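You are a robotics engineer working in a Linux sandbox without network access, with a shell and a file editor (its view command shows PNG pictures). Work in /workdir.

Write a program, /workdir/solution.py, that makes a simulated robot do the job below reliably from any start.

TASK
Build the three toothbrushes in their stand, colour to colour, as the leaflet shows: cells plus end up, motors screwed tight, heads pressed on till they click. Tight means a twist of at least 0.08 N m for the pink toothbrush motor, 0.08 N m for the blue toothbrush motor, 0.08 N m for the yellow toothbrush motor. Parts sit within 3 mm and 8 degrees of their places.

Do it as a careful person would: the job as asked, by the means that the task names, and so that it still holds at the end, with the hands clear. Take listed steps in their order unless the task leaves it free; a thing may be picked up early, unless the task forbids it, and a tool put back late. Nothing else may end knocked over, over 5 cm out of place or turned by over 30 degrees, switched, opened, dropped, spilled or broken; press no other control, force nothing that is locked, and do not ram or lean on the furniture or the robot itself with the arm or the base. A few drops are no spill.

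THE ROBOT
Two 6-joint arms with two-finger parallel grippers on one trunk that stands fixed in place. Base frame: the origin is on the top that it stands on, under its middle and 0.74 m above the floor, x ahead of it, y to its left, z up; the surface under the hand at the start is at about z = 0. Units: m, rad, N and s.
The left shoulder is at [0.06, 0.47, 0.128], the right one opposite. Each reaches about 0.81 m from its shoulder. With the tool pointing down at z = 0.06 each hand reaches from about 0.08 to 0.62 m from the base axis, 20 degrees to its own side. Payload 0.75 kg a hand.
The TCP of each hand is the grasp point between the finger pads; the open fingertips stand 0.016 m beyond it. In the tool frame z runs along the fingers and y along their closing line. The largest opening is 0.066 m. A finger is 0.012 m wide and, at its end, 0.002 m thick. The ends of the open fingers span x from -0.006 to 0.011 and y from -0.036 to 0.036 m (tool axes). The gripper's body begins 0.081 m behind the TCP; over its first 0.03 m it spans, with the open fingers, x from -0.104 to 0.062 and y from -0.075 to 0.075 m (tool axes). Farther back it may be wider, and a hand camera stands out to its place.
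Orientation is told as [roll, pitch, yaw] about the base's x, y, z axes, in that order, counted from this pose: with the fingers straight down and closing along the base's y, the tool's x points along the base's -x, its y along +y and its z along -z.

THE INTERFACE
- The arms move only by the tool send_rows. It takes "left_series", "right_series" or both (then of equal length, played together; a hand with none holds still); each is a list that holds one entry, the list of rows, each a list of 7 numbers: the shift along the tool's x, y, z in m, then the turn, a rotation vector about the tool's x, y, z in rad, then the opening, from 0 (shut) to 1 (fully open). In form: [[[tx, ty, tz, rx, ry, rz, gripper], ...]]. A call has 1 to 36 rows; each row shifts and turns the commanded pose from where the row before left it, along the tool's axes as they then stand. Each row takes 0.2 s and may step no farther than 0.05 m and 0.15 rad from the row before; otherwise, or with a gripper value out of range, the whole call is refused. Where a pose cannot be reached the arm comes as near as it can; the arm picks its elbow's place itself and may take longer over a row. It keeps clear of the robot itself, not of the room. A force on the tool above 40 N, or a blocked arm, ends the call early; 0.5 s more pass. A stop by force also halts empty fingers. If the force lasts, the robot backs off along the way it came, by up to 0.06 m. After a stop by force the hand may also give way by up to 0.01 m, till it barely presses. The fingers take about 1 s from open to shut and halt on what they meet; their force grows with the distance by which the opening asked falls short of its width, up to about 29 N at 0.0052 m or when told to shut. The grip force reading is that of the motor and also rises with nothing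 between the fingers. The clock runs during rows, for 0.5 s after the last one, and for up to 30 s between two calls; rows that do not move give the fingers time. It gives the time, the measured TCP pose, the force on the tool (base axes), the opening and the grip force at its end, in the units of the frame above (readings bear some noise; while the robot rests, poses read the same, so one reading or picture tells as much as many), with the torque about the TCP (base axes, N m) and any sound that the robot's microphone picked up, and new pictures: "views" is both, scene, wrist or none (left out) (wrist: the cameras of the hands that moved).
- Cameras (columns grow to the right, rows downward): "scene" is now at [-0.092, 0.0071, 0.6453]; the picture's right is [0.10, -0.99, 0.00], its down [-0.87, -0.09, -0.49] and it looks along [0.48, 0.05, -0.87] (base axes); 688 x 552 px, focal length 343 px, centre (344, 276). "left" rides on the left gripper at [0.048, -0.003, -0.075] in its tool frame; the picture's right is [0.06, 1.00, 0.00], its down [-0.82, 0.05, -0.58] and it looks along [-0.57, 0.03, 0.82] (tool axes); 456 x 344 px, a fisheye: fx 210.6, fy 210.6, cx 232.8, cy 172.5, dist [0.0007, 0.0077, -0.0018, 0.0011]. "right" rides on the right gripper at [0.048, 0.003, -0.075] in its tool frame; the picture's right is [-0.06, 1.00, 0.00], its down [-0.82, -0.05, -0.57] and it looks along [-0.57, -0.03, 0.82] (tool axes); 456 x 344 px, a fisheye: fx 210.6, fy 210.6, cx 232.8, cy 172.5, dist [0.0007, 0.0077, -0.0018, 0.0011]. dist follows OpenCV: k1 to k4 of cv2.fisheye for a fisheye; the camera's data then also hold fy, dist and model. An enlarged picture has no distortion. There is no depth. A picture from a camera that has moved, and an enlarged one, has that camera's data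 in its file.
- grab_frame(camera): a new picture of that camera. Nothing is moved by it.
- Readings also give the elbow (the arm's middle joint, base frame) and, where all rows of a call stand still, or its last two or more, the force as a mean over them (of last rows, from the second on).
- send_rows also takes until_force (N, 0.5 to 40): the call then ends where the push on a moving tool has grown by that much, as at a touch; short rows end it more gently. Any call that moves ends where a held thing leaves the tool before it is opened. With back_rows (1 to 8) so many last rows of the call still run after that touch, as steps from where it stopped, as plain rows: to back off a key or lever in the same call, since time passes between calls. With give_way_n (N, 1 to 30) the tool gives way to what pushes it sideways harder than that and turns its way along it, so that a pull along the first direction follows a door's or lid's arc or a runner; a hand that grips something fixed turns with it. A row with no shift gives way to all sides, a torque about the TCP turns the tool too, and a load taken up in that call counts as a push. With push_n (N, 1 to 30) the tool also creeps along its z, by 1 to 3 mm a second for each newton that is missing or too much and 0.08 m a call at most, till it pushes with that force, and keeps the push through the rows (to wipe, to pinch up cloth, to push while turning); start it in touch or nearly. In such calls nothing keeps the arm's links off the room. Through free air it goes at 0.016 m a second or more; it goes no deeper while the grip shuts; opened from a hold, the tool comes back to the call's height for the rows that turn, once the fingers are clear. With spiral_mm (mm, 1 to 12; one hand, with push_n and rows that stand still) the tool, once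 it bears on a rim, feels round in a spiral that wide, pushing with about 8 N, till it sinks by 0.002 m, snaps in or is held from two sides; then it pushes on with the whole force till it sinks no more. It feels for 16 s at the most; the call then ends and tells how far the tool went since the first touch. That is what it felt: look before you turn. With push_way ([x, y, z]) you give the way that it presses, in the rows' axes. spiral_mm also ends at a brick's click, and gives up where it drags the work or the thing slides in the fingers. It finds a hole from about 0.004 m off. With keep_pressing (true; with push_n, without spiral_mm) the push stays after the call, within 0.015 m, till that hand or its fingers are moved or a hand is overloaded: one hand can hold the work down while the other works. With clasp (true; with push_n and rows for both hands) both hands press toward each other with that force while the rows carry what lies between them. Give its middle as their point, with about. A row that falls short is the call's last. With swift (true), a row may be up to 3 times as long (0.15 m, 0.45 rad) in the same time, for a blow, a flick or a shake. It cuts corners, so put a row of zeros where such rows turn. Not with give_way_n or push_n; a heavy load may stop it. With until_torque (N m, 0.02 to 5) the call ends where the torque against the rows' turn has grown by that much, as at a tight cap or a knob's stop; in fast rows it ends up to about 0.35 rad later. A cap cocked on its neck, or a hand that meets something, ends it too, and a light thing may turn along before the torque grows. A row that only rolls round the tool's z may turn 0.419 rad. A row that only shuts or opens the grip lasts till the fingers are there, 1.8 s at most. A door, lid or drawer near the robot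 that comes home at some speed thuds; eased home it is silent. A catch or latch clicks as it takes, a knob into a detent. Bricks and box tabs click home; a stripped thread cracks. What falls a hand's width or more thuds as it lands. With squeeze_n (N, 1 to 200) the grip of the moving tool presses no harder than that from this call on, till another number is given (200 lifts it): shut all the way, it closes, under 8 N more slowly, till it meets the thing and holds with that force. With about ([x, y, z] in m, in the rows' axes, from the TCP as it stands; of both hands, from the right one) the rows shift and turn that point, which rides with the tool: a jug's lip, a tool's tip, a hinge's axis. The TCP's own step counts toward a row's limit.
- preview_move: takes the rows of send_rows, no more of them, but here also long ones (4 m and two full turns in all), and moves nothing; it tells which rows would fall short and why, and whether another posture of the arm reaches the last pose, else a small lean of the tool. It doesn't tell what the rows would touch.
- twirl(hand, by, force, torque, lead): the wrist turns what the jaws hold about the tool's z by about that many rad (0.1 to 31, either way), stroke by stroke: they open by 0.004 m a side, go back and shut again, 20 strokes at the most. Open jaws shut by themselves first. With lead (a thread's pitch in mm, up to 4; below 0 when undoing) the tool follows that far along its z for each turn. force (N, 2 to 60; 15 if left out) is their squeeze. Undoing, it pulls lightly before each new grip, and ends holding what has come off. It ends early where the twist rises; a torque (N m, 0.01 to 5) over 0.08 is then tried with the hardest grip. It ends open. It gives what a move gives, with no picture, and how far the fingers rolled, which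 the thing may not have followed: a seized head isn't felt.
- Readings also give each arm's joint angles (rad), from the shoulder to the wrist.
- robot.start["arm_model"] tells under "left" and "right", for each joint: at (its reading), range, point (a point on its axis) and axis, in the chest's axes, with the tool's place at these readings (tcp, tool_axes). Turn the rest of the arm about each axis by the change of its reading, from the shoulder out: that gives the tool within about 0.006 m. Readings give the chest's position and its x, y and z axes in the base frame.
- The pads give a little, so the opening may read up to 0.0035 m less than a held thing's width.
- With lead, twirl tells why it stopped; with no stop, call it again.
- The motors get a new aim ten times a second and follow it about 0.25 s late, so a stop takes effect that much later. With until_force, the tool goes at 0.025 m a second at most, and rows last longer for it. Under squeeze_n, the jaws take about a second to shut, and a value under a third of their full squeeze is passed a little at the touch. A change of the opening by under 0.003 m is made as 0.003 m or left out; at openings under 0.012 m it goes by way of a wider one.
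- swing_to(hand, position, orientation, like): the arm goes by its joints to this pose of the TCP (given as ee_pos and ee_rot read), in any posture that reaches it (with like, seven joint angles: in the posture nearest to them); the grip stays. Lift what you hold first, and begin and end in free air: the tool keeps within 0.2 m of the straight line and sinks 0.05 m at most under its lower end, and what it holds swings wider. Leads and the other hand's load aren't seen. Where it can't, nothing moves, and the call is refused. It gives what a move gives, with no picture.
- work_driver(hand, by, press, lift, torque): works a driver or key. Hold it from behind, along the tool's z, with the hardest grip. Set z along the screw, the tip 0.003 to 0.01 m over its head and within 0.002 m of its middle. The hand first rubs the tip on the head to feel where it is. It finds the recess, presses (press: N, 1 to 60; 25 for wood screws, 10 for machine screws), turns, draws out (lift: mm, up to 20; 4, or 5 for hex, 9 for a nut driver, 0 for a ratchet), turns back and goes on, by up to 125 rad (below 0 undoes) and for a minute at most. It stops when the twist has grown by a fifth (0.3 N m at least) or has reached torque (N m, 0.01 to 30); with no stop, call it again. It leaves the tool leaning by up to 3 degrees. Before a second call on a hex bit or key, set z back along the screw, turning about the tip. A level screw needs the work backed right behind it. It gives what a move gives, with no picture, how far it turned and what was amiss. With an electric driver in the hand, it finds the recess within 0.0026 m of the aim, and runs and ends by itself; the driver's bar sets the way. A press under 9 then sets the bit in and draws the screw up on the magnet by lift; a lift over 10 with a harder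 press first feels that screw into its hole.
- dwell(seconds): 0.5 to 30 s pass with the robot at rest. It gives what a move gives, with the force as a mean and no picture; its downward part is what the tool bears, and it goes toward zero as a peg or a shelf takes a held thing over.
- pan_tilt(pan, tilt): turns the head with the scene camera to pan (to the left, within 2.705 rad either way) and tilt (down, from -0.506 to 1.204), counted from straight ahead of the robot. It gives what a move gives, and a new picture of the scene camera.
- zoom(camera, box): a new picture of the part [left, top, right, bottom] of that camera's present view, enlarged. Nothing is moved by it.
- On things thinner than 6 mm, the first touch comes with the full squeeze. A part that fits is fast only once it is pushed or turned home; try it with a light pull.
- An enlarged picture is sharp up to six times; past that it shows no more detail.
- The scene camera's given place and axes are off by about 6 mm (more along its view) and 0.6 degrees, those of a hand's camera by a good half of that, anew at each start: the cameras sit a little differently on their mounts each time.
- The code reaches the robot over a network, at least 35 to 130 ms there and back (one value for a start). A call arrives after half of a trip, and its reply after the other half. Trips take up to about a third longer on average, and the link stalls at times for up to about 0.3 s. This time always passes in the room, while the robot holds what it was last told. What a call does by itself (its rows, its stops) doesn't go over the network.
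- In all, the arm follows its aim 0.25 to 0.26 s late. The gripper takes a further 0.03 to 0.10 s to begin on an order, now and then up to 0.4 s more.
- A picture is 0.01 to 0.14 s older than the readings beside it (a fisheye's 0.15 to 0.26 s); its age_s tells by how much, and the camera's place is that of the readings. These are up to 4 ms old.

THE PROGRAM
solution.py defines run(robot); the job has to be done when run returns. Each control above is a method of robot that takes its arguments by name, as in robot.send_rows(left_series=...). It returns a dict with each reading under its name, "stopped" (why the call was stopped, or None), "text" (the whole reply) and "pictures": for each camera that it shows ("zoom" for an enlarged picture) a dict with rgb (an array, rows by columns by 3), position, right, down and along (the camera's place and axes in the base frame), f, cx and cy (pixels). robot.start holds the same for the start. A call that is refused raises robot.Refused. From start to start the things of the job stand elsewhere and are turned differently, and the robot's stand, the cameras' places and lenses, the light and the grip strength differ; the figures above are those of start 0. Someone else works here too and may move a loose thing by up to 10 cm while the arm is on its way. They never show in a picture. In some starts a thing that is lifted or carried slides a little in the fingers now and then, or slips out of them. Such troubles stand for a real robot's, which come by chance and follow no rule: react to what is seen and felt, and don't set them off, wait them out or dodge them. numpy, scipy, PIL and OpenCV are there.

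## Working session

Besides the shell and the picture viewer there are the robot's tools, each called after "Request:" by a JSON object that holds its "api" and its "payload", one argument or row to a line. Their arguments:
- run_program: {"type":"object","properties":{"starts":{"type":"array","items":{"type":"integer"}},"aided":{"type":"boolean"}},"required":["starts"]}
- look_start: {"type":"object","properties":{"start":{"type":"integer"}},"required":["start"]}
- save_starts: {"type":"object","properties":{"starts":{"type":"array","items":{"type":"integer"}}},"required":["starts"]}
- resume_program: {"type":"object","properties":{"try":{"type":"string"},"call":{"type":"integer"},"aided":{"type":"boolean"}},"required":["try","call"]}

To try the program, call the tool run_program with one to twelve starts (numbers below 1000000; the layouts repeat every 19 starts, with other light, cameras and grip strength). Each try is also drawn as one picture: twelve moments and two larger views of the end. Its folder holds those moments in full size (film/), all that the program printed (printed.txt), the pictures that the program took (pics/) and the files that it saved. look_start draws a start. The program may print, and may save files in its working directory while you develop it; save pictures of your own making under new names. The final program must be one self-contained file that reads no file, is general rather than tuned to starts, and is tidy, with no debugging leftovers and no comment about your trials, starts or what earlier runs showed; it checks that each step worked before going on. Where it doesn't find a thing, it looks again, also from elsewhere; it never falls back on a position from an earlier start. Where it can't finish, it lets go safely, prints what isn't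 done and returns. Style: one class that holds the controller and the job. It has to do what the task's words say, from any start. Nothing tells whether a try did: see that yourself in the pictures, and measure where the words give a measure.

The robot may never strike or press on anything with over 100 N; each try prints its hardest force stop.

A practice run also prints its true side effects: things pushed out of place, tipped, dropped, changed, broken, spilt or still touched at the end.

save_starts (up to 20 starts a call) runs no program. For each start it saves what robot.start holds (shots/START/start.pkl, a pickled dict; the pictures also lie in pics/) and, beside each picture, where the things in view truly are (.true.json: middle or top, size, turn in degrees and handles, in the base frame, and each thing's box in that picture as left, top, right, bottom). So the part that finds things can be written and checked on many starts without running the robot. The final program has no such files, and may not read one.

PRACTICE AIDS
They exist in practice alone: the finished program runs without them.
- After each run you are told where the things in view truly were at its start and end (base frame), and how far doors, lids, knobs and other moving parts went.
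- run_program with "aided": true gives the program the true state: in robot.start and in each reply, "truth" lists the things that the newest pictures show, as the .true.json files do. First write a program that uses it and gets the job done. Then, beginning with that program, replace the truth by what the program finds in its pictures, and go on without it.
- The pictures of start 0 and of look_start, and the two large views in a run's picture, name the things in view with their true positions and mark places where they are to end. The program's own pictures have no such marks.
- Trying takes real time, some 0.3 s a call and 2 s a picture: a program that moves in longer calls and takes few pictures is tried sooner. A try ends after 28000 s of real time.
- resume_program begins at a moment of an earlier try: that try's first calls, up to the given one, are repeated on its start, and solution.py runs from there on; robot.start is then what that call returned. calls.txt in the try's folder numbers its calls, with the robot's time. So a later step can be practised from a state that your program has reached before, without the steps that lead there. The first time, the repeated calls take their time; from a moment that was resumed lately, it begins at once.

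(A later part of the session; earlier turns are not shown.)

```bash
cd /workdir; cat src/h_handling.py src/i_job.py
```

```text
    # Handling --------------------------------------------------------------------------------------------------------

    def inspect(self, arm, part):
        """Measures a loose part from where the hand is; if it has gone, searches the hand camera's whole view."""
        views = self.look(arm, corners(part, part.pose))
        height, tilt, least = (0.0005, 0.01, 0.3) if part.pose[2, 2] > 0.9 else (0.002, 0.1, 0.42)
        if self.refit(part, views[-1], pose_spread(part, part.pose, 0.004, height, tilt, 0.15), least):
            return
        spots = part.pose[:2, 3] + lattice(*[np.arange(-0.16, 0.16, 0.004)] * 2)
        weigh_colours(views)
        self.find_parts(views, [part], spots)
        if part.pose is None:
            raise RuntimeError(f'the {part.name} is not where it was')

    def come_near(self, move):
        """Brings the hand near the part and measures it; tells whether the planned grasp is still a good one."""
        arm, part, planned = move.arm, move.part, move.part.pose @ move.grasp
        arm.grip = (move.width + SPARE_OPENINGS[-1]) / FULL_OPENING
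        self.travel(arm, joints_for(arm, planned @ frame(-move.backoff * Z)), still=2)
        self.inspect(arm, part)
        change = offset(part.pose @ move.grasp, planned)
        costs = rate_stations(arm, np.array([planned, part.pose @ move.grasp]), move.width + SPARE_OPENINGS[0],
                              np.full(2, move.backoff), 0.03, self.obstacles([part]))
        self.trace('  rerated', costs=costs, change=change * 1000)
        return norm(change[:3]) < 0.012 and norm(change[3:]) < 0.2 and costs[1] < costs[0] + 1.2

    def take(self, move):
        """Picks the part up; gives False, with the hand empty, if it misses."""
        arm, part = move.arm, move.part
        tool, back = part.pose @ move.grasp, frame(-move.backoff * Z)
        opening = roomy_opening(arm, tool, move.width, self.obstacles([part]))
        arm.grip, before = opening / FULL_OPENING, tool @ frame(-max(move.backoff - 0.018, 0.02) * Z)
        self.slide(arm, tool @ back)
        self.slide(arm, before)
        self.settle(arm, before, 0.0008)
        self.slide(arm, tool @ frame(-0.004 * Z), 0.01)
        self.trace('  near', d=offset(tool_pose(arm), tool @ frame(-0.004 * Z)) * 1000, op=arm.opening * 1000)
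        self.slide(arm, tool, trim=False)
        if self.settle(arm, tool):
            self.jog(arm, np.zeros(6))
            self.set_grip(arm, 0)
        self.trace('  shut', op=arm.opening * 1000, d=offset(tool_pose(arm), tool) * 1000)
        if not -0.006 < arm.opening - move.width < 0.002:
            arm.shunned.insert(0, tool)
            self.set_grip(arm, opening)
            self.slide(arm, tool @ back)
            self.align_aim(arm)
            return False
        held = inverse(tool_pose(arm)) @ part.pose
        middle = apply(held, apply(move.grasp, PAD_X * X)[2] * Z)
        arm.load = Record(part=part, pose=shifted(held, -middle[1] * Y), width=move.width, backoff=move.backoff)
        part.pose = None
        self.rise(arm, 0.03)
        return True

    def hold_at(self, arm, pose):
        """The tool's pose that brings the held part to this pose."""
        if arm.opening < arm.load.width - 0.006:
            raise RuntimeError(f'the {arm.load.part.name} has slipped out of the fingers')
        return pose @ inverse(arm.load.pose)

    def lower(self, arm, goal, forces):
        """Lowers the held part straight to the goal or till it clicks; where it sticks, the next of the forces is used."""
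        trim = arm.trim
        for force in forces:
            while foot_height(arm) > goal[2, 3] + 0.001 and not self.clicked:
                foot, slopes = foot_slopes(arm)
                step = min(foot[2] - goal[2, 3], 0.002 if force else 0.008)
                arm.trim = trim - force * GIVE_PER_LOAD * slopes[2]
                self.slide(arm, self.hold_at(arm, shifted(goal, (foot[2] - step - goal[2, 3]) * Z)), 0.006, trim=False)
                self.trace('  lower', f=force, d=(foot_slopes(arm)[0] - goal[:3, 3]) * 1000, F=self.force(arm), click=self.clicked)
                if foot[2] - foot_height(arm) < step / 3:
                    break
        arm.trim = trim
        self.jog(arm, np.zeros(6))

    def let_go(self, arm):
        load, tool = arm.load, tool_pose(arm)
        self.set_grip(arm, roomy_opening(arm, tool, load.width, self.obstacles()))
        load.part.pose, arm.load = tool @ load.pose, None
        self.trace('  opened', d=offset(tool_pose(arm), tool) * 1000, foot=load.part.pose[:3, 3] * 1000)
        self.slide(arm, tool @ frame(-load.backoff * Z), still=2)

    def set_down(self, move):
        """Sets the held part down at the move's goal."""
        arm, part = move.arm, move.part
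        self.travel(arm, joints_for(arm, self.hold_at(arm, shifted(move.goal, 0.02 * Z))), still=2)
        self.measure_load(arm, self.look(arm, corners(part, tool_pose(arm) @ arm.load.pose))[-1])
        self.slide(arm, self.hold_at(arm, shifted(move.goal, 0.006 * Z)))
        self.lower(arm, shifted(move.goal, -0.0015 * Z), [0, 2])
        self.let_go(arm)
        part.pose = shifted(move.goal, (part.pose - move.goal)[:3, 3] * [1, 1, 0])
        self.inspect(arm, part)

    def look_at_joint(self, arm, pocket):
        """Takes a view of the held part and of the work under it, and measures the part in it."""
        part = arm.load.part
        held = corners(part, tool_pose(arm) @ arm.load.pose)
        view = self.look(arm, np.vstack([held, circle(0.013, part.form.mouth - 0.025, (0, POCKET_Y[pocket]))]))[-1]
        self.measure_load(arm, view)
        view.covers = view.covers + [(part.shapes, tool_pose(arm) @ arm.load.pose)]
        return view

    def find_mouth(self, arm, pocket):
        """Measures the held part and what it goes into or onto; gives the middle of that thing's mouth."""
        view, height = self.look_at_joint(arm, pocket), arm.load.part.form.mouth
        if not self.stack(pocket):
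            return over_pocket(pocket, height)[:3, 3]
        handle = self.measure_stack(view, pocket)
        return apply(handle, (height - handle[2, 3]) * Z)

    def has_caught(self, arm, pocket, entered):
        """Tries a motor or a head with a light pull: once it has caught, it lifts the work, and the white stem on
        which it sits is no longer seen where it stood. If that place is hidden, the depth that it entered tells."""
        radius, top = STEMS[arm.load.part.kind]
        self.rise(arm, 0.015, still=2)
        view = self.look_at_joint(arm, pocket)
        seen = stem_saturations(view, over_pocket(pocket, top)[:3, 3], radius, self.part_covers(self.stack(pocket)))
        self.trace('  pulled', n=len(seen), sat=np.percentile(seen, [10, 25, 50]) * 100 if len(seen) else 0, entered=entered, foot=foot_height(arm) * 1000, views=[view], shapes=arm.load.part.shapes, pose=tool_pose(arm) @ arm.load.pose)
        return np.percentile(seen, 10) > 0.3 if len(seen) > 12 else entered

    def check_room(self, arm, pose):
        """Makes sure that the hand, as it now holds the part, can bring it to this pose."""
        joints = joints_for(arm, self.hold_at(arm, pose)[None])
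        room = clearance(arm, joints, hand_balls(arm.load.width + 0.003), self.obstacles())
        self.trace('  room', room=room * 1000, slack=slack(arm, joints))
        if room[0] < -0.005 or slack(arm, joints)[0] < -0.07:
            raise RuntimeError(f'the {arm.load.part.name} has slid too far in the fingers')

    def approach(self, arm, goal, pocket, aside):
        """Lines the held part up just over its mouth, to which the goal is moved; tells whether that worked."""
        form = arm.load.part.form
        for _ in range(3):
            goal[:3, 3] = self.find_mouth(arm, pocket) + aside
            self.check_room(arm, shifted(goal, (form.seat - form.mouth) * Z))
            joints = hover_joints(arm, goal, form.rim + 0.012)
            if np.abs(joints - true_joints(arm)).max() < 0.06:
                break
            self.follow(arm, [joints[None]], 0.015, still=2)
        self.follow(arm, [hover_joints(arm, goal, form.rim + 0.005)[None]], 0.015)
        if form.rim > form.mouth:
            if not self.line_up(arm, goal[:3, 3], form.rim + 0.005, 0.001):
                return False
            self.sink(arm, form.mouth + 0.005)
        return self.line_up(arm, goal[:3, 3], form.mouth + 0.005)

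    def enter(self, arm, level):
        """Sinks the held part lightly; tells whether it has gone in past a rim at this level."""
        depth = level - arm.load.part.form.entry
        for harder in (0.0015, 0.003, 0.004):
            self.sink(arm, depth - harder)
            self.trace('  sunk', at=foot_slopes(arm)[0] * 1000, F=self.force(arm))
            if foot_height(arm) < depth:
                return True
        return False

    def push_home(self, arm, goal):
        """Takes the held part from its mouth down to its seat, a head till it clicks; tells whether it got there."""
        part = arm.load.part
        seat = shifted(goal, (part.form.seat - goal[2, 3]) * Z)
        if part.kind != 'head':
            self.lower(arm, seat, [0, 3, 6])
            return foot_height(arm) < part.form.seat + 0.008
        self.lower(arm, shifted(seat, -0.004 * Z), range(3, 25, 3))
        return self.clicked or (self.measure_load(arm, self.look(arm, corners(part, seat))[-1])
                                and foot_height(arm) < part.form.home + 0.001)

    def seat(self, move):
        """Brings the held part to its pocket and into its seat, feeling round for the mouth if it does not go in."""
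        arm, part, form = move.arm, move.part, move.part.form
        goal = shifted(move.goal, (form.mouth - form.seat) * Z) @ frame(axes=rotation(HEAD_TURN * Z * (part.kind == 'head')))
        self.travel(arm, hover_joints(arm, goal, form.rim + 0.012), still=2)
        level = form.mouth
        for aside in 0.0012 * np.array([0 * X, 0 * X, X, Y, -X, -Y, 0 * X, X + Y, -X - Y, X - Y, Y - X]):
            self.clicked = False
            if self.approach(arm, goal, move.pocket, aside):
                entered, stop = self.enter(arm, level), foot_height(arm)
                if part.kind == 'motor' or part.kind == 'head' and not entered:
                    entered = self.has_caught(arm, move.pocket, entered)
                if entered and self.push_home(arm, goal):
                    break
                level = np.clip(stop, level, form.mouth + 0.002)
            self.rise(arm, max(form.rim + 0.008 - foot_height(arm), 0.001))
            self.follow(arm, [hover_joints(arm, goal, form.rim + 0.012)[None]], 0.015, still=2)
        else:
            raise RuntimeError(f'the {part.name} does not go in')
        self.clicked = False
        self.let_go(arm)
        if not self.confirm(arm, part, move.pocket, (None, 0.8, -0.8)):
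            raise RuntimeError(f'the {part.name} is not in its seat')

    def confirm(self, arm, part, pocket, headings):
        """Whether the part is seen in its seat in this pocket from one of the headings; None stands for from here."""
        seat = over_pocket(pocket, part.form.seat if part.kind == 'motor' else part.form.home)
        for heading in headings:
            part.pose, part.pocket = seat, pocket
            if heading is not None:
                joints = vantage(arm, seat[:3, 3], 0.2, heading - arm.side * np.pi / 2, self.obstacles())
                if joints is None:
                    continue
                self.travel(arm, joints, still=2)
            view = self.look(arm, corners(part, seat))[-1]
            if self.refit(part, view, stack_spread(seat, 0.002, 0.01), 0.35) and norm((part.pose - seat)[:3, 3]) < 0.003:
                part.pose, part.done = seat, part.kind != 'motor'
                return True
        part.pose, part.pocket = seat, None
        return False

    def screw(self, motor):
        """Turns the motor down on its handle, a few strokes at a time, till the twist tells that it is tight."""
        grasps = np.array([frame((TWIRL_HEIGHT + FINGERTIP) * Z, rotation(spin * Z) @ TOOL_DOWN) for spin in SPINS])
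        tools, back, tight = frame(motor.pose[:3, 3]) @ grasps, frame(-0.055 * Z), False
        costs = [rate_stations(arm, tools, TWIRL_OPENING, np.full(len(tools), 0.055), 0, self.obstacles([motor]))
                 + np.abs(joints_for(arm, tools)[:, 5]) / 10 for arm in self.arms]
        number, spin = np.unravel_index(np.argmin(costs), np.shape(costs))
        arm, tool = self.arms[number], tools[spin]
        self.trace('SCREW', arm=arm.name, cost=np.min(costs))
        arm.grip = TWIRL_OPENING / FULL_OPENING
        self.travel(arm, joints_for(arm, tool @ back), still=2)
        for _ in range(8):
            motor.pose = over_pocket(motor.pocket, motor.pose[2, 3])
            if not self.refit(motor, self.look(arm, corners(motor, motor.pose))[-1], stack_spread(motor.pose, 0.002, 0.01), 0.4):
                raise RuntimeError(f'the {motor.name} is not seen on its handle')
            if tight and motor.pose[2, 3] < motor.form.home + 0.0025:
                motor.pose, motor.done = over_pocket(motor.pocket, motor.form.home), True
                return
            tool = frame(apply(motor.pose, TWIRL_HEIGHT * Z) + FINGERTIP * Z, tool[:3, :3])
            self.slide(arm, tool @ frame(-0.035 * Z))
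            self.slide(arm, tool)
            self.home_in(arm, np.zeros(3), tool[:3, 3], np.diag([1, 1, 0.3]), 0.0008)
            if tight:
                self.robot.twirl(hand=arm.name, by=-2, force=15, lead=-THREAD_PITCH)
            reply = self.note(self.robot.twirl(hand=arm.name, by=7, force=15, torque=TIGHT_TWIST, lead=THREAD_PITCH))
            self.trace('twirled', d=offset(tool_pose(arm), tool) * 1000, op=arm.opening * 1000, x=self.extra(reply))
            tight = 'twist' in (reply['stopped'] or '')
            motor.pose[2, 3] = max(motor.pose[2, 3] - reply['fingers rolled'] * THREAD_PITCH / 2000 / np.pi, motor.form.home)
            arm.way, arm.grip = np.zeros(6), min(arm.opening / FULL_OPENING, 1)
            arm.aim = arm.read + lead(arm, arm.read) + arm.trim
            self.rise(arm, 0.055)
            self.align_aim(arm)
            arm.grip = TWIRL_OPENING / FULL_OPENING
            self.follow(arm, [swing(true_joints(arm), joints_for(arm, tool @ back))], still=2)
        raise RuntimeError(f'the {motor.name} does not come tight')

    # Deciding --------------------------------------------------------------------------------------------------------

    def open_pockets(self, part):
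        filled = [other.pocket for other in self.parts if other.kind == part.kind]
        return [pocket for pocket in POCKET_Y if pocket not in filled and part.colour in (pocket, PURPLE)]

    def obstacles_later(self, part):
        """What may be in the part's way when its turn comes: the steps before it and its own in the other pockets."""
        earlier = KINDS[:KINDS.index(part.kind)]
        seats = [(kind, pocket) for pocket in POCKET_Y for kind in earlier + [part.kind] * (part.colour not in (pocket, PURPLE))]
        return (self.obstacles([part] + [other for other in self.parts if other.kind in earlier])
                + [piece for kind, pocket in seats for piece in part_obstacles(FORMS[kind], over_pocket(pocket, FORMS[kind].home))])

    def best_order(self, parts):
        """The cost of seating the parts in their best order, and the first move of that order."""
        best = Record(cost=np.inf if parts else 0, move=None)
        for part in parts:
            move, taking = plan_direct(self.arms, part, self.open_pockets(part), self.obstacles([part]))
            pose, part.pose, part.pocket = part.pose, over_pocket(move.pocket, part.form.home), move.pocket
            rest = self.best_order([other for other in parts if other is not part])
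            part.pose, part.pocket = pose, None
            cost = min(move.cost, taking + detour_cost(part) + 2, 30) ** 2 + 0.95 * rest.cost
            if cost < best.cost:
                best = Record(cost=cost, move=move)
        return best

    def detour(self, move):
        """A cheaper move for the same part by way of a free place, or None."""
        part = move.part
        return plan_detour(self.arms, part, self.open_pockets(part), self.obstacles([part]), self.obstacles_later(part),
                           min(move.cost - 0.3, 15))

    def choose_move(self, kind):
        """The next move of this step, or None. A part that the work would shut in is first laid out in the open."""
        loose = [part for part in self.known_parts() if part.pocket is None]
        for part in loose:
            if part.kind != kind:
                move, taking = plan_direct(self.arms, part, self.open_pockets(part), self.obstacles_later(part))
                now = self.obstacles([part])
                if move.cost > EASY_COST and min(rate_grasps(arm, part, part.pose, now).min() for arm in self.arms) < taking - 0.3:
                    move = self.detour(move)
                    if move:
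                        return move
        move = self.best_order([part for part in loose if part.kind == kind]).move
        if move and move.cost > EASY_COST:
            move = self.detour(move) or move
        return move if move and np.isfinite(move.cost) else None

    # The job ---------------------------------------------------------------------------------------------------------

    def prepare(self):
        for arm in self.arms:
            self.align_aim(arm)
            self.calibrate_eye(arm)
        for arm in self.arms:
            self.follow(arm, [swing(true_joints(arm), rest_joints(arm))], still=2)

    def look_in_seats(self, kind):
        """Looks whether a part of this kind that is found nowhere else has got into its seat."""
        for part in self.parts:
            for pocket in self.open_pockets(part) if part.kind == kind and part.pose is None else ():
                if self.confirm(self.arms[pocket == YELLOW], part, pocket, (0, 0.8)):
                    return
                part.pose = None
        raise RuntimeError(f'no {kind} is found within reach')

    def advance(self):
        """Does the next thing that the leaflet's first unfinished step needs."""
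        for part in self.parts:
            if part.kind == 'motor' and part.pocket is not None and not part.done:
                self.screw(part)
                return
        kind = next(part.kind for part in self.parts if not part.done)
        move = self.choose_move(kind)
        if move is None:
            self.look_in_seats(kind)
            return
        self.trace('MOVE', part=move.part.name, arm=move.arm.name, cost=move.cost, lean=np.degrees(np.arccos(-move.grasp[2, 2])), w=move.width * 1000, pocket=move.pocket, goal=move.goal[:3, 3] * 1000)
        stations = [move.part.pose @ move.grasp, move.goal @ move.grasp]
        if not all(self.may_reach(move.arm, tool, move.backoff) for tool in stations):
            return
        move.arm.shunned += stations
        if self.come_near(move) and self.take(move):
            (self.set_down if move.pocket is None else self.seat)(move)
        del move.arm.shunned[-2:]

    def clear_hands(self):
        """Lifts both hands out of the work, sets down what they hold and parks them."""
        for arm in self.arms:
            if arm.load and arm.opening < arm.load.width - 0.006:
                arm.load = None
            if not arm.load:
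                self.set_grip(arm, arm.opening + 0.006)
            arm.trim, height = np.zeros(6), foot_height(arm) if arm.load else tool_pose(arm)[2, 3]
            if height < 0.25:
                self.rise(arm, 0.25 - height)
            self.align_aim(arm)
        for arm in self.arms:
            if arm.load:
                self.set_down(plan_aside(arm, self.obstacles()))
        for arm in self.arms:
            self.park(arm)

    def attempt(self, *actions):
        """Does the actions in turn; tells whether they all went through."""
        try:
            for action in actions:
                action()
        except (RuntimeError, self.robot.Refused) as trouble:
            print(f'Trouble: {trouble}')
            self.trace('TROUBLE', why=str(trouble))
            return False
        return True

    def build(self):
        """Works through the leaflet. After any trouble the hands are cleared and the work is looked over anew."""
        going, troubles = self.attempt(self.prepare, self.survey), 0
        for _ in range(MOST_STEPS):
            troubles += not going
            if troubles > MOST_TROUBLES or all(part.done for part in self.parts):
                break
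            going = self.attempt(self.advance) if going else self.attempt(self.clear_hands, self.survey)
        if not (going and self.attempt(*(partial(self.park, arm) for arm in self.arms))):
            self.attempt(self.clear_hands)
        undone = [part.name for part in self.parts if not part.done]
        print('Not done: ' + ', '.join(undone) if undone else 'All three toothbrushes are built.')


def run(robot):
    ToothbrushBuilder(robot).build()
```

```bash
cd /workdir; cat dev/harness.py; cat dev/tv.sh dev/ck.py dev/ed.py dev/att.py; ls runs/029_start24 runs/029_start24/ck | head -60
```

```text
"""dev wrapper: trace, log, checkpoints, replay"""
from core import *
from lib import Logger,load
import time,pickle,json
from PIL import Image
def fmt(v):
    return np.array2string(v,precision=1,separator=' ').replace('\n','') if isinstance(v,np.ndarray) else f'{v:.3g}' if isinstance(v,float) else str(v)
class Replay:
    class Refused(Exception): pass
    def __init__(s,run,first=0,check=True):
        s.run=run; s.L={e[0]:e for e in load(run)}; s._n=first; s.check=check
        s.nums=sorted({int(f.split('/')[-1].split('_')[0]) for f in glob.glob(run+'/pics/[0-9]*.png')}); s.start=s.reply(first)
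    def reply(s,n):
        r=dict(s.L[n][3]); P={}
        for c,p in r['pictures'].items(): P[c]=dict(p,rgb=np.array(Image.open(f'{s.run}/pics/{s.nums[r["pic"]]:03d}_{c}.png').convert('RGB')))
        r['pictures']=P; return r
    def __getattr__(s,name):
        def g(**kw):
            s._n+=1
            if s._n not in s.L: raise EOFError(s._n)
            if s.L[s._n][1]!=name: raise EOFError(f'diverged at {s._n}: {name} vs {s.L[s._n][1]}')
            return s.reply(s._n)
        return g
class Dev(ToothbrushBuilder):
    def __init__(s,robot,log=None,state=None):
        s.log=log or open('trace.txt','w'); s.t=0; s.npic=0; s.truth={}; s.live=not isinstance(robot,Replay) and not hasattr(type(robot),'mock'); s.cpu0=time.process_time()
        robot=Logger(robot) if s.live else robot
        if state is None: super().__init__(robot)
        else: s.__dict__.update(state); s.robot=robot; s.note(robot.start)
    def checkpoint(s,what=''):
        if s.live:
            s.note(s.robot.dwell(seconds=0.5)); os.makedirs('ck',exist_ok=True)
            pickle.dump({k:v for k,v in s.__dict__.items() if k not in('robot','log','live','cpu0','last')},open(f'ck/{s.robot._n}_{s.t:.2f}.pkl','wb'))
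        else: s.note(s.robot.dwell(seconds=0.5))
        s.trace('CHECKPOINT',what=what,cpu=time.process_time()-s.cpu0)
    def note(s,reply):
        s.t=reply['t']; s.last=reply
        if reply.get('stopped'): s.trace('STOP',why=reply['stopped'])
        return super().note(reply)
    def grab(s,camera):
        r=s.robot.grab_frame(camera=camera); p=r['pictures'][camera]; s.truth=r.get('truth',[])
        for t in s.truth:
            if 'pink bristled' in t['name'] and not hasattr(s,'B'): s.B=frame((t['centre'][0]+0.002,t['centre'][1]+0.191,0))
        return make_view(p,s.gains[camera],told_pose(p))
    def true(s,p,pose=None):
        pose=p.pose if pose is None else pose
        C=[t for t in s.truth if t['name'].endswith(p.kind) and (p.kind=='cell' or t['name'].startswith(COLOUR_NAMES[p.colour]))]
        if not C or not hasattr(s,'B'): return '?'
        c=apply(pose,p.form.length/2*Z); t=min(C,key=lambda t:norm(apply(inverse(s.B),t['centre'])-c))
        return f"{fmt(apply(inverse(s.B),t['centre'])*1000)}y{t['yaw']}t{t['tilt']}"
    def trace(s,label,views=None,shapes=None,pose=None,true=None,**kw):
        if label=='cand' and not getattr(s,'verbose',0): return
        if true is not None: kw['mid']=apply(pose,true.form.length/2*Z)*1000; kw['spin']=np.degrees(np.arctan2(pose[1,0],pose[0,0])); kw['tilt']=np.degrees(np.arccos(min(pose[2,2],1))); kw['true']=s.true(true,pose); kw.pop('at',0)
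        if views:
            s.npic+=1; cv2.imwrite(f'f{s.npic:03d}_{label}.jpg',drawfit(views[-1],shapes,pose,1)); kw['pic']=s.npic
        print(f'{s.t:6.1f} #{getattr(s.robot,"_n",0) if hasattr(s,"robot") else 0}',label,' '.join(f'{k}={fmt(v)}' for k,v in kw.items()),file=s.log,flush=True)
    def send(s,arm,rows,**kw):
        before=arm.read; r=super().send(arm,rows,**kw)
        if s.extra(r)!={'stopped':None}: s.trace('EXTRA',x=s.extra(r))
        if s.live:
            with open('moves.pkl','ab') as f: pickle.dump((arm.name,before,arm.read,arm.aim,arm.way.copy(),len(rows),kw,links(arm,arm.read).loads,r['stopped']),f)
        return r
    def extra(s,r): return {k:v for k,v in r.items() if not k.startswith(('left','right','chest','head')) and k not in('t','text','truth','pictures')}
    def force(s,arm): return np.array(s.last[arm.name+'_contact_force'],float)
    def advance(s):
        s.checkpoint(); return super().advance()
    def part(s,name): return [p for p in s.parts if p.name==name][0]
def make(cls,robot):
    if robot.start['t']<0.01: return cls(robot)
    C=[]
    for f in glob.glob('/workdir/runs/*/ck/*.pkl'):
        if abs(float(f.split('_')[-1][:-4])-robot.start['t'])<0.006: C.append(f)
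    print('resuming from',C)
    return cls(robot,state=pickle.load(open(sorted(C)[-1],'rb')))
#!/bin/bash
# tv.sh run [from_t [to_t]] : compact trace
awk -v a=${2:-0} -v b=${3:-99999} '($1+0>=a && $1+0<=b && $2 ~ /^#/)' runs/$1/trace.txt | sed -E "s/\"(left|right) joints allow a turn about the tool's z of\": \[[-0-9., ]*\],? ?//; s/'stopped': None,? ?//; s/'stops so far': '[^']*',? ?//; s/ +/ /g" | grep -v -E "EXTRA x=\{\}|FOUND|clutter${X:+|$X}" | cut -c1-${W:-220} | head -${N:-90}
import sys; sys.path.insert(0,'/workdir/dev')
from harness import *
def at(run,t,log=None):
    """builder from the checkpoint nearest to time t, with a replay robot"""
    run='/workdir/runs/'+run
    f=min(glob.glob(run+'/ck/*.pkl'),key=lambda f:abs(float(f.split('_')[-1][:-4])-t)); n=int(f.split('/')[-1].split('_')[0])
    st=pickle.load(open(f,'rb'))
    for p in st['parts']: p.form=FORMS[p.kind]; p.shapes=part_shapes(p.kind,p.colour)
    return Dev(Replay(run,n),log or open('/dev/null','w'),state=st)
def explain(b,arm,part,pose=None,top=14,obst=None):
    pose=part.pose if pose is None else pose
    g=all_grasps(part.kind); obst=b.obstacles([part]) if obst is None else obst; rows=[]
    for w in range(len(g.widths)):
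        for s in range(24):
            T=pose@g.poses[w,s]
            if T[2,2]>0.1 or abs(T[2,1])>0.9: continue
            ways=np.array([T@frame(-g.backoffs[w]*k*Z) for k in (0,.25,.6,1)]+[shifted(T,.03*Z)]); J=joints_for(arm,ways)
            gap=gaps(*arm_balls(arm,J,hand_balls(g.widths[w]+.005)),obst,0.01)
            lim=np.minimum(J-arm.limits[:,0],arm.limits[:,1]-J).min(0)
            rows.append((min(foot_room(arm,J).min()*1000+10,gap[:,:18].min()*3000,gap[:,18:].min()*1000+2,lim.min()*100-10),w//len(LEANS),np.degrees(LEANS[w%len(LEANS)]),s*15,np.degrees(np.arccos(-T[2,2])),T[2,1],foot_room(arm,J).min()*1000,gap[:,:18].min()*1000,gap[:,18:].min()*1000,lim.argmin(),lim.min(),slack(arm,J,1).min()))
    for r in sorted(rows,reverse=True)[:top]: print('sc %.1f grip %d lean %4.0f spin %3d tilt %3.0f cl %.2f foot %.0f tips %.1f clear %.1f lim q%d %.2f slack %.2f'%r)
def sub(path,a,b,n=1):
    path='/workdir/src/'+path; s=open(path).read(); assert s.count(a)>=1,(path,a); assert n==0 or s.count(a)==n,(path,a,s.count(a)); open(path,'w').write(s.replace(a,b))
A,B,C,D,E,F,G,H,I='a_geometry.py b_things.py c_vision.py d_arm.py e_plan.py f_search.py g_control.py h_handling.py i_job.py'.split()
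import sys,re,glob
for r in sorted(glob.glob('/workdir/runs/'+sys.argv[1]+'_*'),key=lambda r:int(r.split('start')[1])):
    out=[];cur=None
    for l in open(r+'/trace.txt'):
        w=l.split()
        if len(w)<3: continue
        if w[2]=='MOVE':
            m=re.search(r'part=(\w+) (\w+) arm=(\w).*lean=(\S+).*pocket=(\S+)',l); cur=[m[1][0]+m[2][:2],m[4],m[5],0,0,0]; out.append(cur)
        elif cur and w[2]=='sunk':
            if not last_sunk: cur[3]+=1
        elif cur and w[2]=='opened': cur[4]=1
        elif w[2]=='TROUBLE': out.append(['!!',0,0,0,0,0]); cur=None
        last_sunk= w[2]=='sunk'
    print(r.split('/')[-1],' '.join(('!!' if c[0]=='!!' else (f'{c[0]}:{c[3]}' if c[2]!='None' else f'({c[0]})') if c[4] or c[3] else '.') for c in out))
runs/029_start24:
calls.txt
ck
f001_refit.jpg
f002_load.jpg
f003_refit.jpg
f004_refit.jpg
f005_load.jpg
f006_refit.jpg
f007_refit.jpg
f008_load.jpg
f009_refit.jpg
f010_refit.jpg
f011_load.jpg
f012_refit.jpg
f013_refit.jpg
f014_refit.jpg
f015_load.jpg
f016_stack.jpg
f017_refit.jpg
f018_refit.jpg
f019_load.jpg
f020_stack.jpg
f021_refit.jpg
f022_refit.jpg
f023_refit.jpg
f024_load.jpg
f025_stack.jpg
f026_load.jpg
f027_  pulled.jpg
f028_refit.jpg
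f029_refit.jpg
f030_refit.jpg
f031_refit.jpg
f032_refit.jpg
f033_refit.jpg
f034_refit.jpg
f035_load.jpg
f036_stack.jpg
f037_load.jpg
f038_stack.jpg
f039_load.jpg
f040_  pulled.jpg
f041_refit.jpg
f042_refit.jpg
f043_refit.jpg
f044_refit.jpg
f045_refit.jpg
f046_refit.jpg
f047_refit.jpg
f048_load.jpg
f049_stack.jpg
f050_load.jpg
f051_  pulled.jpg
f052_refit.jpg
f053_refit.jpg
f054_refit.jpg
f055_refit.jpg
f056_refit.jpg
f057_refit.jpg
```

```bash
cd /workdir; X="travelled|near|CHECK|eye|scene|look|homed|lower|cand|sunk|room|stack|opened|rerated" W=170 N=150 dev/tv.sh 029_start24 0 700
```

```text
 95.8 #59 MOVE part=blue motor arm=right cost=5.99 lean=90 w=8 pocket=None goal=[-119. -120. 12.6]
 108.6 #62 refit part=blue motor hits=184 share=0.873 d=[ 0.4 0. -0.1 6.9 -1. 2.3] mid=[ 32.6 -139.5 26.2] spin=-132 tilt=90 true=[ 32. -139. 26.]y172.0t90 pic=1
 118.6 #73 shut op=6.6 d=[ 0.2 1. 0.4 1.4 -6.3 -10.2]
 128.3 #77 load part=blue motor hits=45.4 share=0.568 d=[ 0.4 -0.5 -0.4 -0.3 -11.5 6.8] mid=[-162.1 -120.9 31.4] spin=88 tilt=90.5 true=[-165. -120. 32.]y-90.0t89 pic=2
 134.0 #84 refit part=blue motor hits=165 share=0.793 d=[-0.1 1.8 0.2 -0. -6.6 -6.6] mid=[-160.7 -118.6 12.5] spin=88.2 tilt=90.4 true=[-164. -118. 13.]y-91.0t90 pic=3
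 135.3 #85 MOVE part=yellow handle arm=left cost=0.0737 lean=12 w=26 pocket=2 goal=[ 0. -62. 26.]
 147.5 #89 refit part=yellow handle hits=212 share=0.904 d=[ 0.4 0. -0. 0.7 0.2 46.1] mid=[ 60.5 134.9 49. ] spin=180 tilt=0.641 true=[ 60. 135. 49.]y-90.0t0 pic=4
 155.1 #97 shut op=22.2 d=[-0.5 -0.3 -0.5 6.7 8.6 -0.7]
 160.9 #101 load part=yellow handle hits=150 share=0.614 d=[ 0.3 0. -0.1 -2.8 8.6 -4.4] mid=[ -2.9 -63.2 98. ] spin=-180 tilt=1.17 true=[ -3. -63. 97.]y-90.0t2 pic=5
 177.3 #121 refit part=yellow handle hits=188 share=0.873 d=[-0. 0. 0.1 -0.5 0.8 -0.7] mid=[ 0. -62. 61.1] spin=-0.042 tilt=0.056 true=[ 0. -62. 61.]y-90.0t0 pic=6
 178.6 #122 MOVE part=pink handle arm=left cost=0.0278 lean=0 w=26 pocket=0 goal=[ 0. 62. 26.]
 186.2 #125 refit part=pink handle hits=274 share=0.853 d=[ 0.1 -0.3 0. 0.4 -0.9 -4.5] mid=[62.1 84.6 49. ] spin=89.9 tilt=0.341 true=[62. 85. 49.]y-180.0t0 pic=7
 194.3 #133 shut op=21.9 d=[ 0.5 -0.3 0.4 3.5 0. -3.5]
 200.7 #137 load part=pink handle hits=200 share=0.711 d=[-0.4 -0.1 -0.2 1.8 -2.1 -1.7] mid=[ 0.1 60.5 96. ] spin=0.00286 tilt=1.46 true=[ 0. 60. 96.]y90.0t2 pic=8
 214.4 #154 refit part=pink handle hits=254 share=0.934 d=[ 0.4 -0.2 0.7 2.4 5.5 2. ] mid=[ 0.6 61.7 61.7] spin=0.115 tilt=0.341 true=[ 1. 61. 61.]y90.0t0 pic=9
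 215.7 #155 MOVE part=blue handle arm=left cost=0.149 lean=12 w=26 pocket=1 goal=[ 0. 0. 26.]
 223.0 #158 refit part=blue handle hits=182 share=0.639 d=[ -1.1 0.7 -0. -0.6 -0.4 -103.9] mid=[159. 258.2 35.1] spin=-108 tilt=0.482 true=[160. 258. 35.]y-18.0t0 pic=10
 229.1 #164 shut op=21.9 d=[-0.6 0.3 0.1 6.4 3.7 -6. ]
 236.8 #168 load part=blue handle hits=191 share=0.802 d=[-0.3 -0.5 0.7 7.9 2.1 -8. ] mid=[-1. -3.9 96.2] spin=0.414 tilt=1.78 true=[-1. -4. 96.]y90.0t2 pic=11
 249.3 #183 refit part=blue handle hits=205 share=0.892 d=[-0. -0.3 -0.1 2.2 0.2 19. ] mid=[-0. -0.4 60.9] spin=1.09 tilt=0.128 true=[ 0. -1. 61.]y90.0t0 pic=12
 250.7 #184 MOVE part=dry cell arm=right cost=0.303 lean=0 w=14 pocket=1 goal=[ 0. 0. 60.]
 262.1 #188 refit part=dry cell hits=83.8 share=0.562 d=[-0.4 -0.5 0. 1.1 5.2 0. ] mid=[-92. -84.7 39.3] spin=0.000157 tilt=0.159 true=[-92. -84. 39.]y-177.0t0 pic=13
 268.6 #195 shut op=12.6 d=[-0.3 -0. -0.1 -7.6 4.2 -0.6]
 272.2 #197 STOP why=stopped in row 5 (right hand): the held thing left the tool; the commanded pose is now the measured one
 272.2 #197 TROUBLE why=the right arm was stopped: stopped in row 5 (right hand): the held thing left the tool; the commanded pose is now the measured one
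 347.9 #254 MOVE part=dry cell arm=right cost=0.314 lean=0 w=14 pocket=0 goal=[ 0. 62. 60.]
 354.6 #257 refit part=dry cell hits=74 share=0.503 d=[-0.3 -0.2 0. 4.7 3.7 0. ] mid=[-91.8 -80.8 39.2] spin=0.000448 tilt=0.302 true=[-92. -80. 39.]y-167.0t0 pic=14
 360.4 #263 shut op=12.6 d=[ 0.3 -0.3 -0.4 -0.5 -0.5 -0.3]
 364.8 #267 load part=dry cell hits=117 share=0.683 d=[ 0.1 0.4 -1.5 -2.6 -5.4 2. ] mid=[ 2.6 61.2 132.5] spin=29.5 tilt=1.68 true=[ 3. 61. 131.]y-137.0t2 pic=15
 377.9 #282 refit part=dry cell hits=46.2 share=0.871 d=[ 0.2 0.1 0.7 -1. 2.2 0.1] mid=[ 0.3 62.1 82.7] spin=0.00473 tilt=0.14 true=[ 0. 62. 82.]y-137.0t0 pic=17
 379.2 #283 MOVE part=dry cell arm=left cost=0.392 lean=0 w=14 pocket=1 goal=[ 0. 0. 60.]
 388.4 #287 refit part=dry cell hits=53.5 share=0.354 d=[-0.2 0.3 -0. -1.4 4.8 -0. ] mid=[-67. 261.1 39.4] spin=-0.000352 tilt=0.219 true=[-67. 261. 39.]y-69.0t0 pic=18
 395.7 #295 shut op=12.3 d=[-0. 0.7 -0.6 1.7 2.7 3.3]
 403.5 #299 load part=dry cell hits=90.8 share=0.534 d=[ 0.1 -0.3 -0.4 7. -3.1 1.6] mid=[ -1.8 -0.6 132.4] spin=-0.165 tilt=1.62 true=[ -2. -1. 132.]y-69.0t1 pic=19
 414.6 #312 refit part=dry cell hits=43.2 share=0.757 d=[ 0.2 0.5 -0.4 -6. 1.8 5.1] mid=[ 0.2 0.7 81.6] spin=0.293 tilt=0.357 true=[ 0. 1. 82.]y-67.0t0 pic=21
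 425.2 #317 refit part=dry cell hits=26.4 share=0.433 d=[ 0.2 0.1 -0.1 -1.5 2. 0.3] mid=[ 0.2 -61.8 81.9] spin=0.0178 tilt=0.143 true=[ 0. 1. 82.]y-67.0t0 pic=22
 426.5 #318 MOVE part=pink motor arm=right cost=2.24 lean=72 w=25 pocket=0 goal=[ 0. 62. 94.]
 436.9 #322 refit part=pink motor hits=177 share=0.882 d=[ -0.1 -0.3 -0.7 -10.7 -3.8 5.3] mid=[ -84.5 -185.4 27.1] spin=-67 tilt=89.7 true=[ -85. -185. 27.]y-159.0t90 pic
 442.6 #328 shut op=23.4 d=[-0.5 0. -0.7 -4. 0.2 6.5]
 453.4 #333 load part=pink motor hits=90 share=0.726 d=[ 0.6 -0.2 0. -0.8 10.3 -8.6] mid=[ 2.3 61.7 160.3] spin=120 tilt=3.54 true=[ 1. 62. 161.]y-54.0t4 pic=24
 457.2 #339 load part=pink motor hits=108 share=0.787 d=[-0.1 -0. -0.1 -3. 0.6 -2. ] mid=[ 0.9 61.8 150.3] spin=120 tilt=0.442 true=[ 0. 62. 151.]y-54.0t0 pic=26
 457.2 #339 pulled n=45 sat=[59.4 61.4 65.7] entered=True foot=109 pic=27
 463.9 #347 refit part=pink motor hits=185 share=0.922 d=[ 0.5 0.2 0. -0.9 2.2 7.7] mid=[ 0.6 62.3 135. ] spin=0.439 tilt=0.135 true=[ 0. 62. 135.]y-54.0t0 pic=28
 465.2 #348 SCREW arm=left cost=0.000405
 474.6 #352 refit part=pink motor hits=159 share=0.797 d=[ 0.3 0.3 -0.4 -3.2 2.7 -20.1] mid=[ 0.4 62.5 134.6] spin=-1.15 tilt=0.239 true=[ 0. 62. 135.]y-54.0t0 pic=29
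 514.8 #355 twirled d=[ 1.7 -1.3 -2.4 10.1 2.5 -846. ] op=56.7 x={'fingers rolled': 6.999, 'strokes': 4}
 520.4 #360 refit part=pink motor hits=156 share=0.802 d=[ 0.5 0. -0.2 -0.2 5.3 -10.2] mid=[ 0.8 62. 132.1] spin=-0.584 tilt=0.306 true=[ 0. 62. 133.]y-91.0t0 pic=30
 573.4 #365 twirled d=[ 0.4 2.6 -9.2 -15.9 3.9 -1715.2] op=34.5 x={'fingers rolled': 6.999, 'strokes': 7}
 580.3 #370 refit part=pink motor hits=149 share=0.773 d=[ 0.6 -0.2 0.2 2.2 6.2 -20.3] mid=[ 0.9 61.7 130. ] spin=-1.16 tilt=0.379 true=[ 0. 62. 131.]y-125.0t0 pic=31
 625.5 #374 twirled d=[ -1.4 0.5 -4.8 -6.8 0.6 -1713. ] op=34.8 x={'fingers rolled': 6.999, 'strokes': 6}
 632.4 #379 refit part=pink motor hits=136 share=0.834 d=[ 0.7 0. -0.2 -0.3 7.4 -20.8] mid=[ 1. 62. 127.8] spin=-1.19 tilt=0.422 true=[ 0. 62. 129.]y-159.0t0 pic=32
 649.9 #382 STOP why=the twist at the wrist rose to the torque asked for
 649.9 #382 twirled d=[ 1.2 -0. -1.1 -4.6 5.2 -1729. ] op=35.7 x={'stopped': 'the twist at the wrist rose to the torque asked for', 'fingers rolled': 1.484, 'strokes': 3}
 656.9 #387 refit part=pink motor hits=134 share=0.8 d=[ 0.7 0.1 -0.2 -0.6 6.8 -27.8] mid=[ 1. 62.1 127.8] spin=-1.59 tilt=0.392 true=[ 0. 62. 128.]y122.0t0 pic=33
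 658.2 #388 MOVE part=blue motor arm=right cost=0.992 lean=47 w=25 pocket=1 goal=[ 0. 0. 94.]
 670.6 #392 refit part=blue motor hits=151 share=0.771 d=[ 0.1 0.3 0.4 -0.1 -23.9 -3.5] mid=[-163.4 -117.2 13.4] spin=-0.327 tilt=90.9 true=[-164. -118. 13.]y-91.0t90 pic
 679.4 #401 shut op=23.4 d=[ 1.2 0. 0.7 -6.1 -2.8 -3.9]
 690.6 #406 load part=blue motor hits=104 share=0.664 d=[ -1.1 0.2 1.1 -0.8 -32.1 6.5] mid=[ 0.7 0.7 161.4] spin=105 tilt=4.56 true=[ 0. 2. 161.]y-125.0t3 pic=35
 692.1 #409 load part=blue motor hits=109 share=0.689 d=[ 0.1 -0. -0. 6.1 13.2 5.2] mid=[ -1. 0.4 160.7] spin=104 tilt=2.44 true=[ -1. 2. 161.]y-124.0t2 pic=37
```

```bash
cd /workdir; cat dev/sheet.py; python3 dev/sheet.py v/a.png 3 420 029_start24:17,21,22; grep -E "FOUND|clutter" runs/029_start24/trace.txt | cut -c1-120; cat dev/u4.py; cat runs/029_start24/printed.txt | tail -30 | cut -c1-400
```

```text
import sys,glob,cv2,numpy as np
# sheet.py out cols size files/run:pic...
out,cols,size=sys.argv[1],int(sys.argv[2]),int(sys.argv[3]); I=[]
for a in sys.argv[4:]:
    if ':' in a:
        r,n=a.split(':'); F=[glob.glob(f'runs/{r}/f{int(k):03d}_*.jpg')[0] for k in n.split(',')]
    else: F=[a]
    for f in F:
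        im=cv2.imread(f); s=size/max(im.shape[:2]); im=cv2.resize(im,None,fx=s,fy=s,interpolation=cv2.INTER_AREA)
        c=np.zeros((size,size,3),np.uint8); c[:im.shape[0],:im.shape[1]]=im[:size,:size]
        cv2.putText(c,f.split('runs/')[-1][4:],(4,14),0,0.45,(0,255,255),1); I.append(c)
while len(I)%cols: I.append(I[0]*0)
cv2.imwrite(out,np.vstack([np.hstack(I[i:i+cols]) for i in range(0,len(I),cols)]))
  27.8 #34 clutter at=[ 160. -475.] r=41.999996
  27.8 #34 clutter at=[  70. -365.] r=40.984497
  27.8 #34 clutter at=[ 110. -465.] r=38.9845
  27.8 #34 FOUND name=pink motor hits=190 share=0.871 least=0.55
  27.8 #34 FOUND name=blue motor hits=250 share=0.793 least=0.55
  27.8 #34 FOUND name=yellow handle hits=127 share=0.82 least=0.55
  27.8 #34 FOUND name=yellow motor hits=144 share=0.72 least=0.55
  27.8 #34 FOUND name=blue head hits=146 share=0.625 least=0.55
  27.8 #34 FOUND name=pink handle hits=138 share=0.573 least=0.55
  27.8 #34 FOUND name=blue handle hits=99.6 share=0.573 least=0.55
  27.8 #34 FOUND name=pink head hits=207 share=0.544 least=0.5
  27.8 #34 FOUND name=blue ring hits=70.9 share=0.738 least=0.5
  27.8 #34 FOUND name=yellow head hits=175 share=0.528 least=0.5
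  27.8 #34 FOUND name=pink ring hits=55.8 share=0.745 least=0.5
  27.8 #34 FOUND name=yellow ring hits=62.8 share=0.698 least=0.5
  27.8 #34 FOUND name=dry cell hits=53.7 share=0.511 least=0.5
  27.8 #34 FOUND name=dry cell hits=41.8 share=0.406 least=0.32
  66.8 #58 clutter at=[ 135. -440.] r=70.9845
  66.8 #58 clutter at=[  80. -395.] r=60.0
  66.8 #58 FOUND name=blue motor hits=374 share=0.824 least=0.55
  66.8 #58 FOUND name=pink motor hits=254 share=0.865 least=0.55
  66.8 #58 FOUND name=yellow handle hits=206 share=0.773 least=0.55
  66.8 #58 FOUND name=blue head hits=299 share=0.596 least=0.55
  66.8 #58 FOUND name=yellow motor hits=168 share=0.714 least=0.55
  66.8 #58 FOUND name=pink handle hits=197 share=0.584 least=0.55
  66.8 #58 FOUND name=blue handle hits=160 share=0.622 least=0.55
  66.8 #58 FOUND name=pink head hits=268 share=0.55 least=0.5
  66.8 #58 FOUND name=yellow ring hits=101 share=0.725 least=0.5
  66.8 #58 FOUND name=yellow head hits=235 share=0.546 least=0.5
  66.8 #58 FOUND name=pink ring hits=83.7 share=0.715 least=0.5
  66.8 #58 FOUND name=blue ring hits=91.7 share=0.684 least=0.5
  66.8 #58 FOUND name=dry cell hits=74.7 share=0.479 least=0.42
  66.8 #58 FOUND name=dry cell hits=60.6 share=0.386 least=0.32
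 301.9 #229 clutter at=[ 155. -460.] r=56.968994
 301.9 #229 clutter at=[  70. -365.] r=42.9535
 301.9 #229 FOUND name=pink motor hits=193 share=0.879 least=0.55
 301.9 #229 FOUND name=yellow motor hits=158 share=0.822 least=0.55
 301.9 #229 FOUND name=pink head hits=247 share=0.637 least=0.55
 301.9 #229 FOUND name=yellow head hits=209 share=0.584 least=0.55
 301.9 #229 FOUND name=blue head hits=148 share=0.632 least=0.55
 301.9 #229 FOUND name=pink ring hits=64 share=0.81 least=0.5
 301.9 #229 FOUND name=blue ring hits=56.8 share=0.748 least=0.5
 301.9 #229 FOUND name=yellow ring hits=56 share=0.746 least=0.5
 301.9 #229 FOUND name=blue motor hits=99.6 share=0.541 least=0.5
 301.9 #229 FOUND name=dry cell hits=51.5 share=0.476 least=0.42
 301.9 #229 FOUND name=dry cell hits=46.6 share=0.44 least=0.42
 333.1 #253 clutter at=[ 135. -440.] r=70.9845
 333.1 #253 clutter at=[  80. -395.] r=60.0
 333.1 #253 FOUND name=pink motor hits=258 share=0.867 least=0.55
 333.1 #253 FOUND name=yellow motor hits=193 share=0.833 least=0.55
 333.1 #253 FOUND name=pink head hits=323 share=0.648 least=0.55
 333.1 #253 FOUND name=blue head hits=314 share=0.606 least=0.55
 333.1 #253 FOUND name=yellow head hits=265 share=0.578 least=0.55
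 333.1 #253 FOUND name=blue motor hits=142 share=0.583 least=0.55
 333.1 #253 FOUND name=pink ring hits=89.7 share=0.753 least=0.5
 333.1 #253 FOUND name=yellow ring hits=92.1 share=0.742 least=0.5
 333.1 #253 FOUND name=blue ring hits=77.1 share=0.682 least=0.5
 333.1 #253 FOUND name=dry cell hits=71.3 share=0.446 least=0.42
 333.1 #253 FOUND name=dry cell hits=65.7 share=0.411 least=0.32
import sys; sys.path.insert(0,'/workdir/dev')
from harness import *
run='/workdir/runs/'+sys.argv[1]
class S(Dev):
    verbose=1
    def trace(s,label,views=None,shapes=None,pose=None,true=None,**kw):
        if label in('cand','FOUND') and sys.argv[2] in kw['name'] or label=='clutter': super().trace(label,**kw)
    def find_parts(s,views,*a):
        s.V=views; super().find_parts(views,*a)
b=S(Replay(run),sys.stdout); b.prepare()
try: b.survey()
except EOFError as e: print('eof',e)
p=b.part(sys.argv[2]); print(b.true(p), len(b.V))
pt=np.array(eval(sys.argv[3]))/1000; I=[]
for v in b.V:
    px=project(v,pt)
    if in_picture(v,px):
        im=drawfit(v,p.shapes,p.pose,3); I.append(cv2.getRectSubPix(im,(300,300),tuple(map(float,px*3))))
cv2.imwrite('/workdir/v/a.png',np.hstack(I[:7]))
Trouble: the right arm was stopped: stopped in row 5 (right hand): the held thing left the tool; the commanded pose is now the measured one
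All three toothbrushes are built.
t=1342
```

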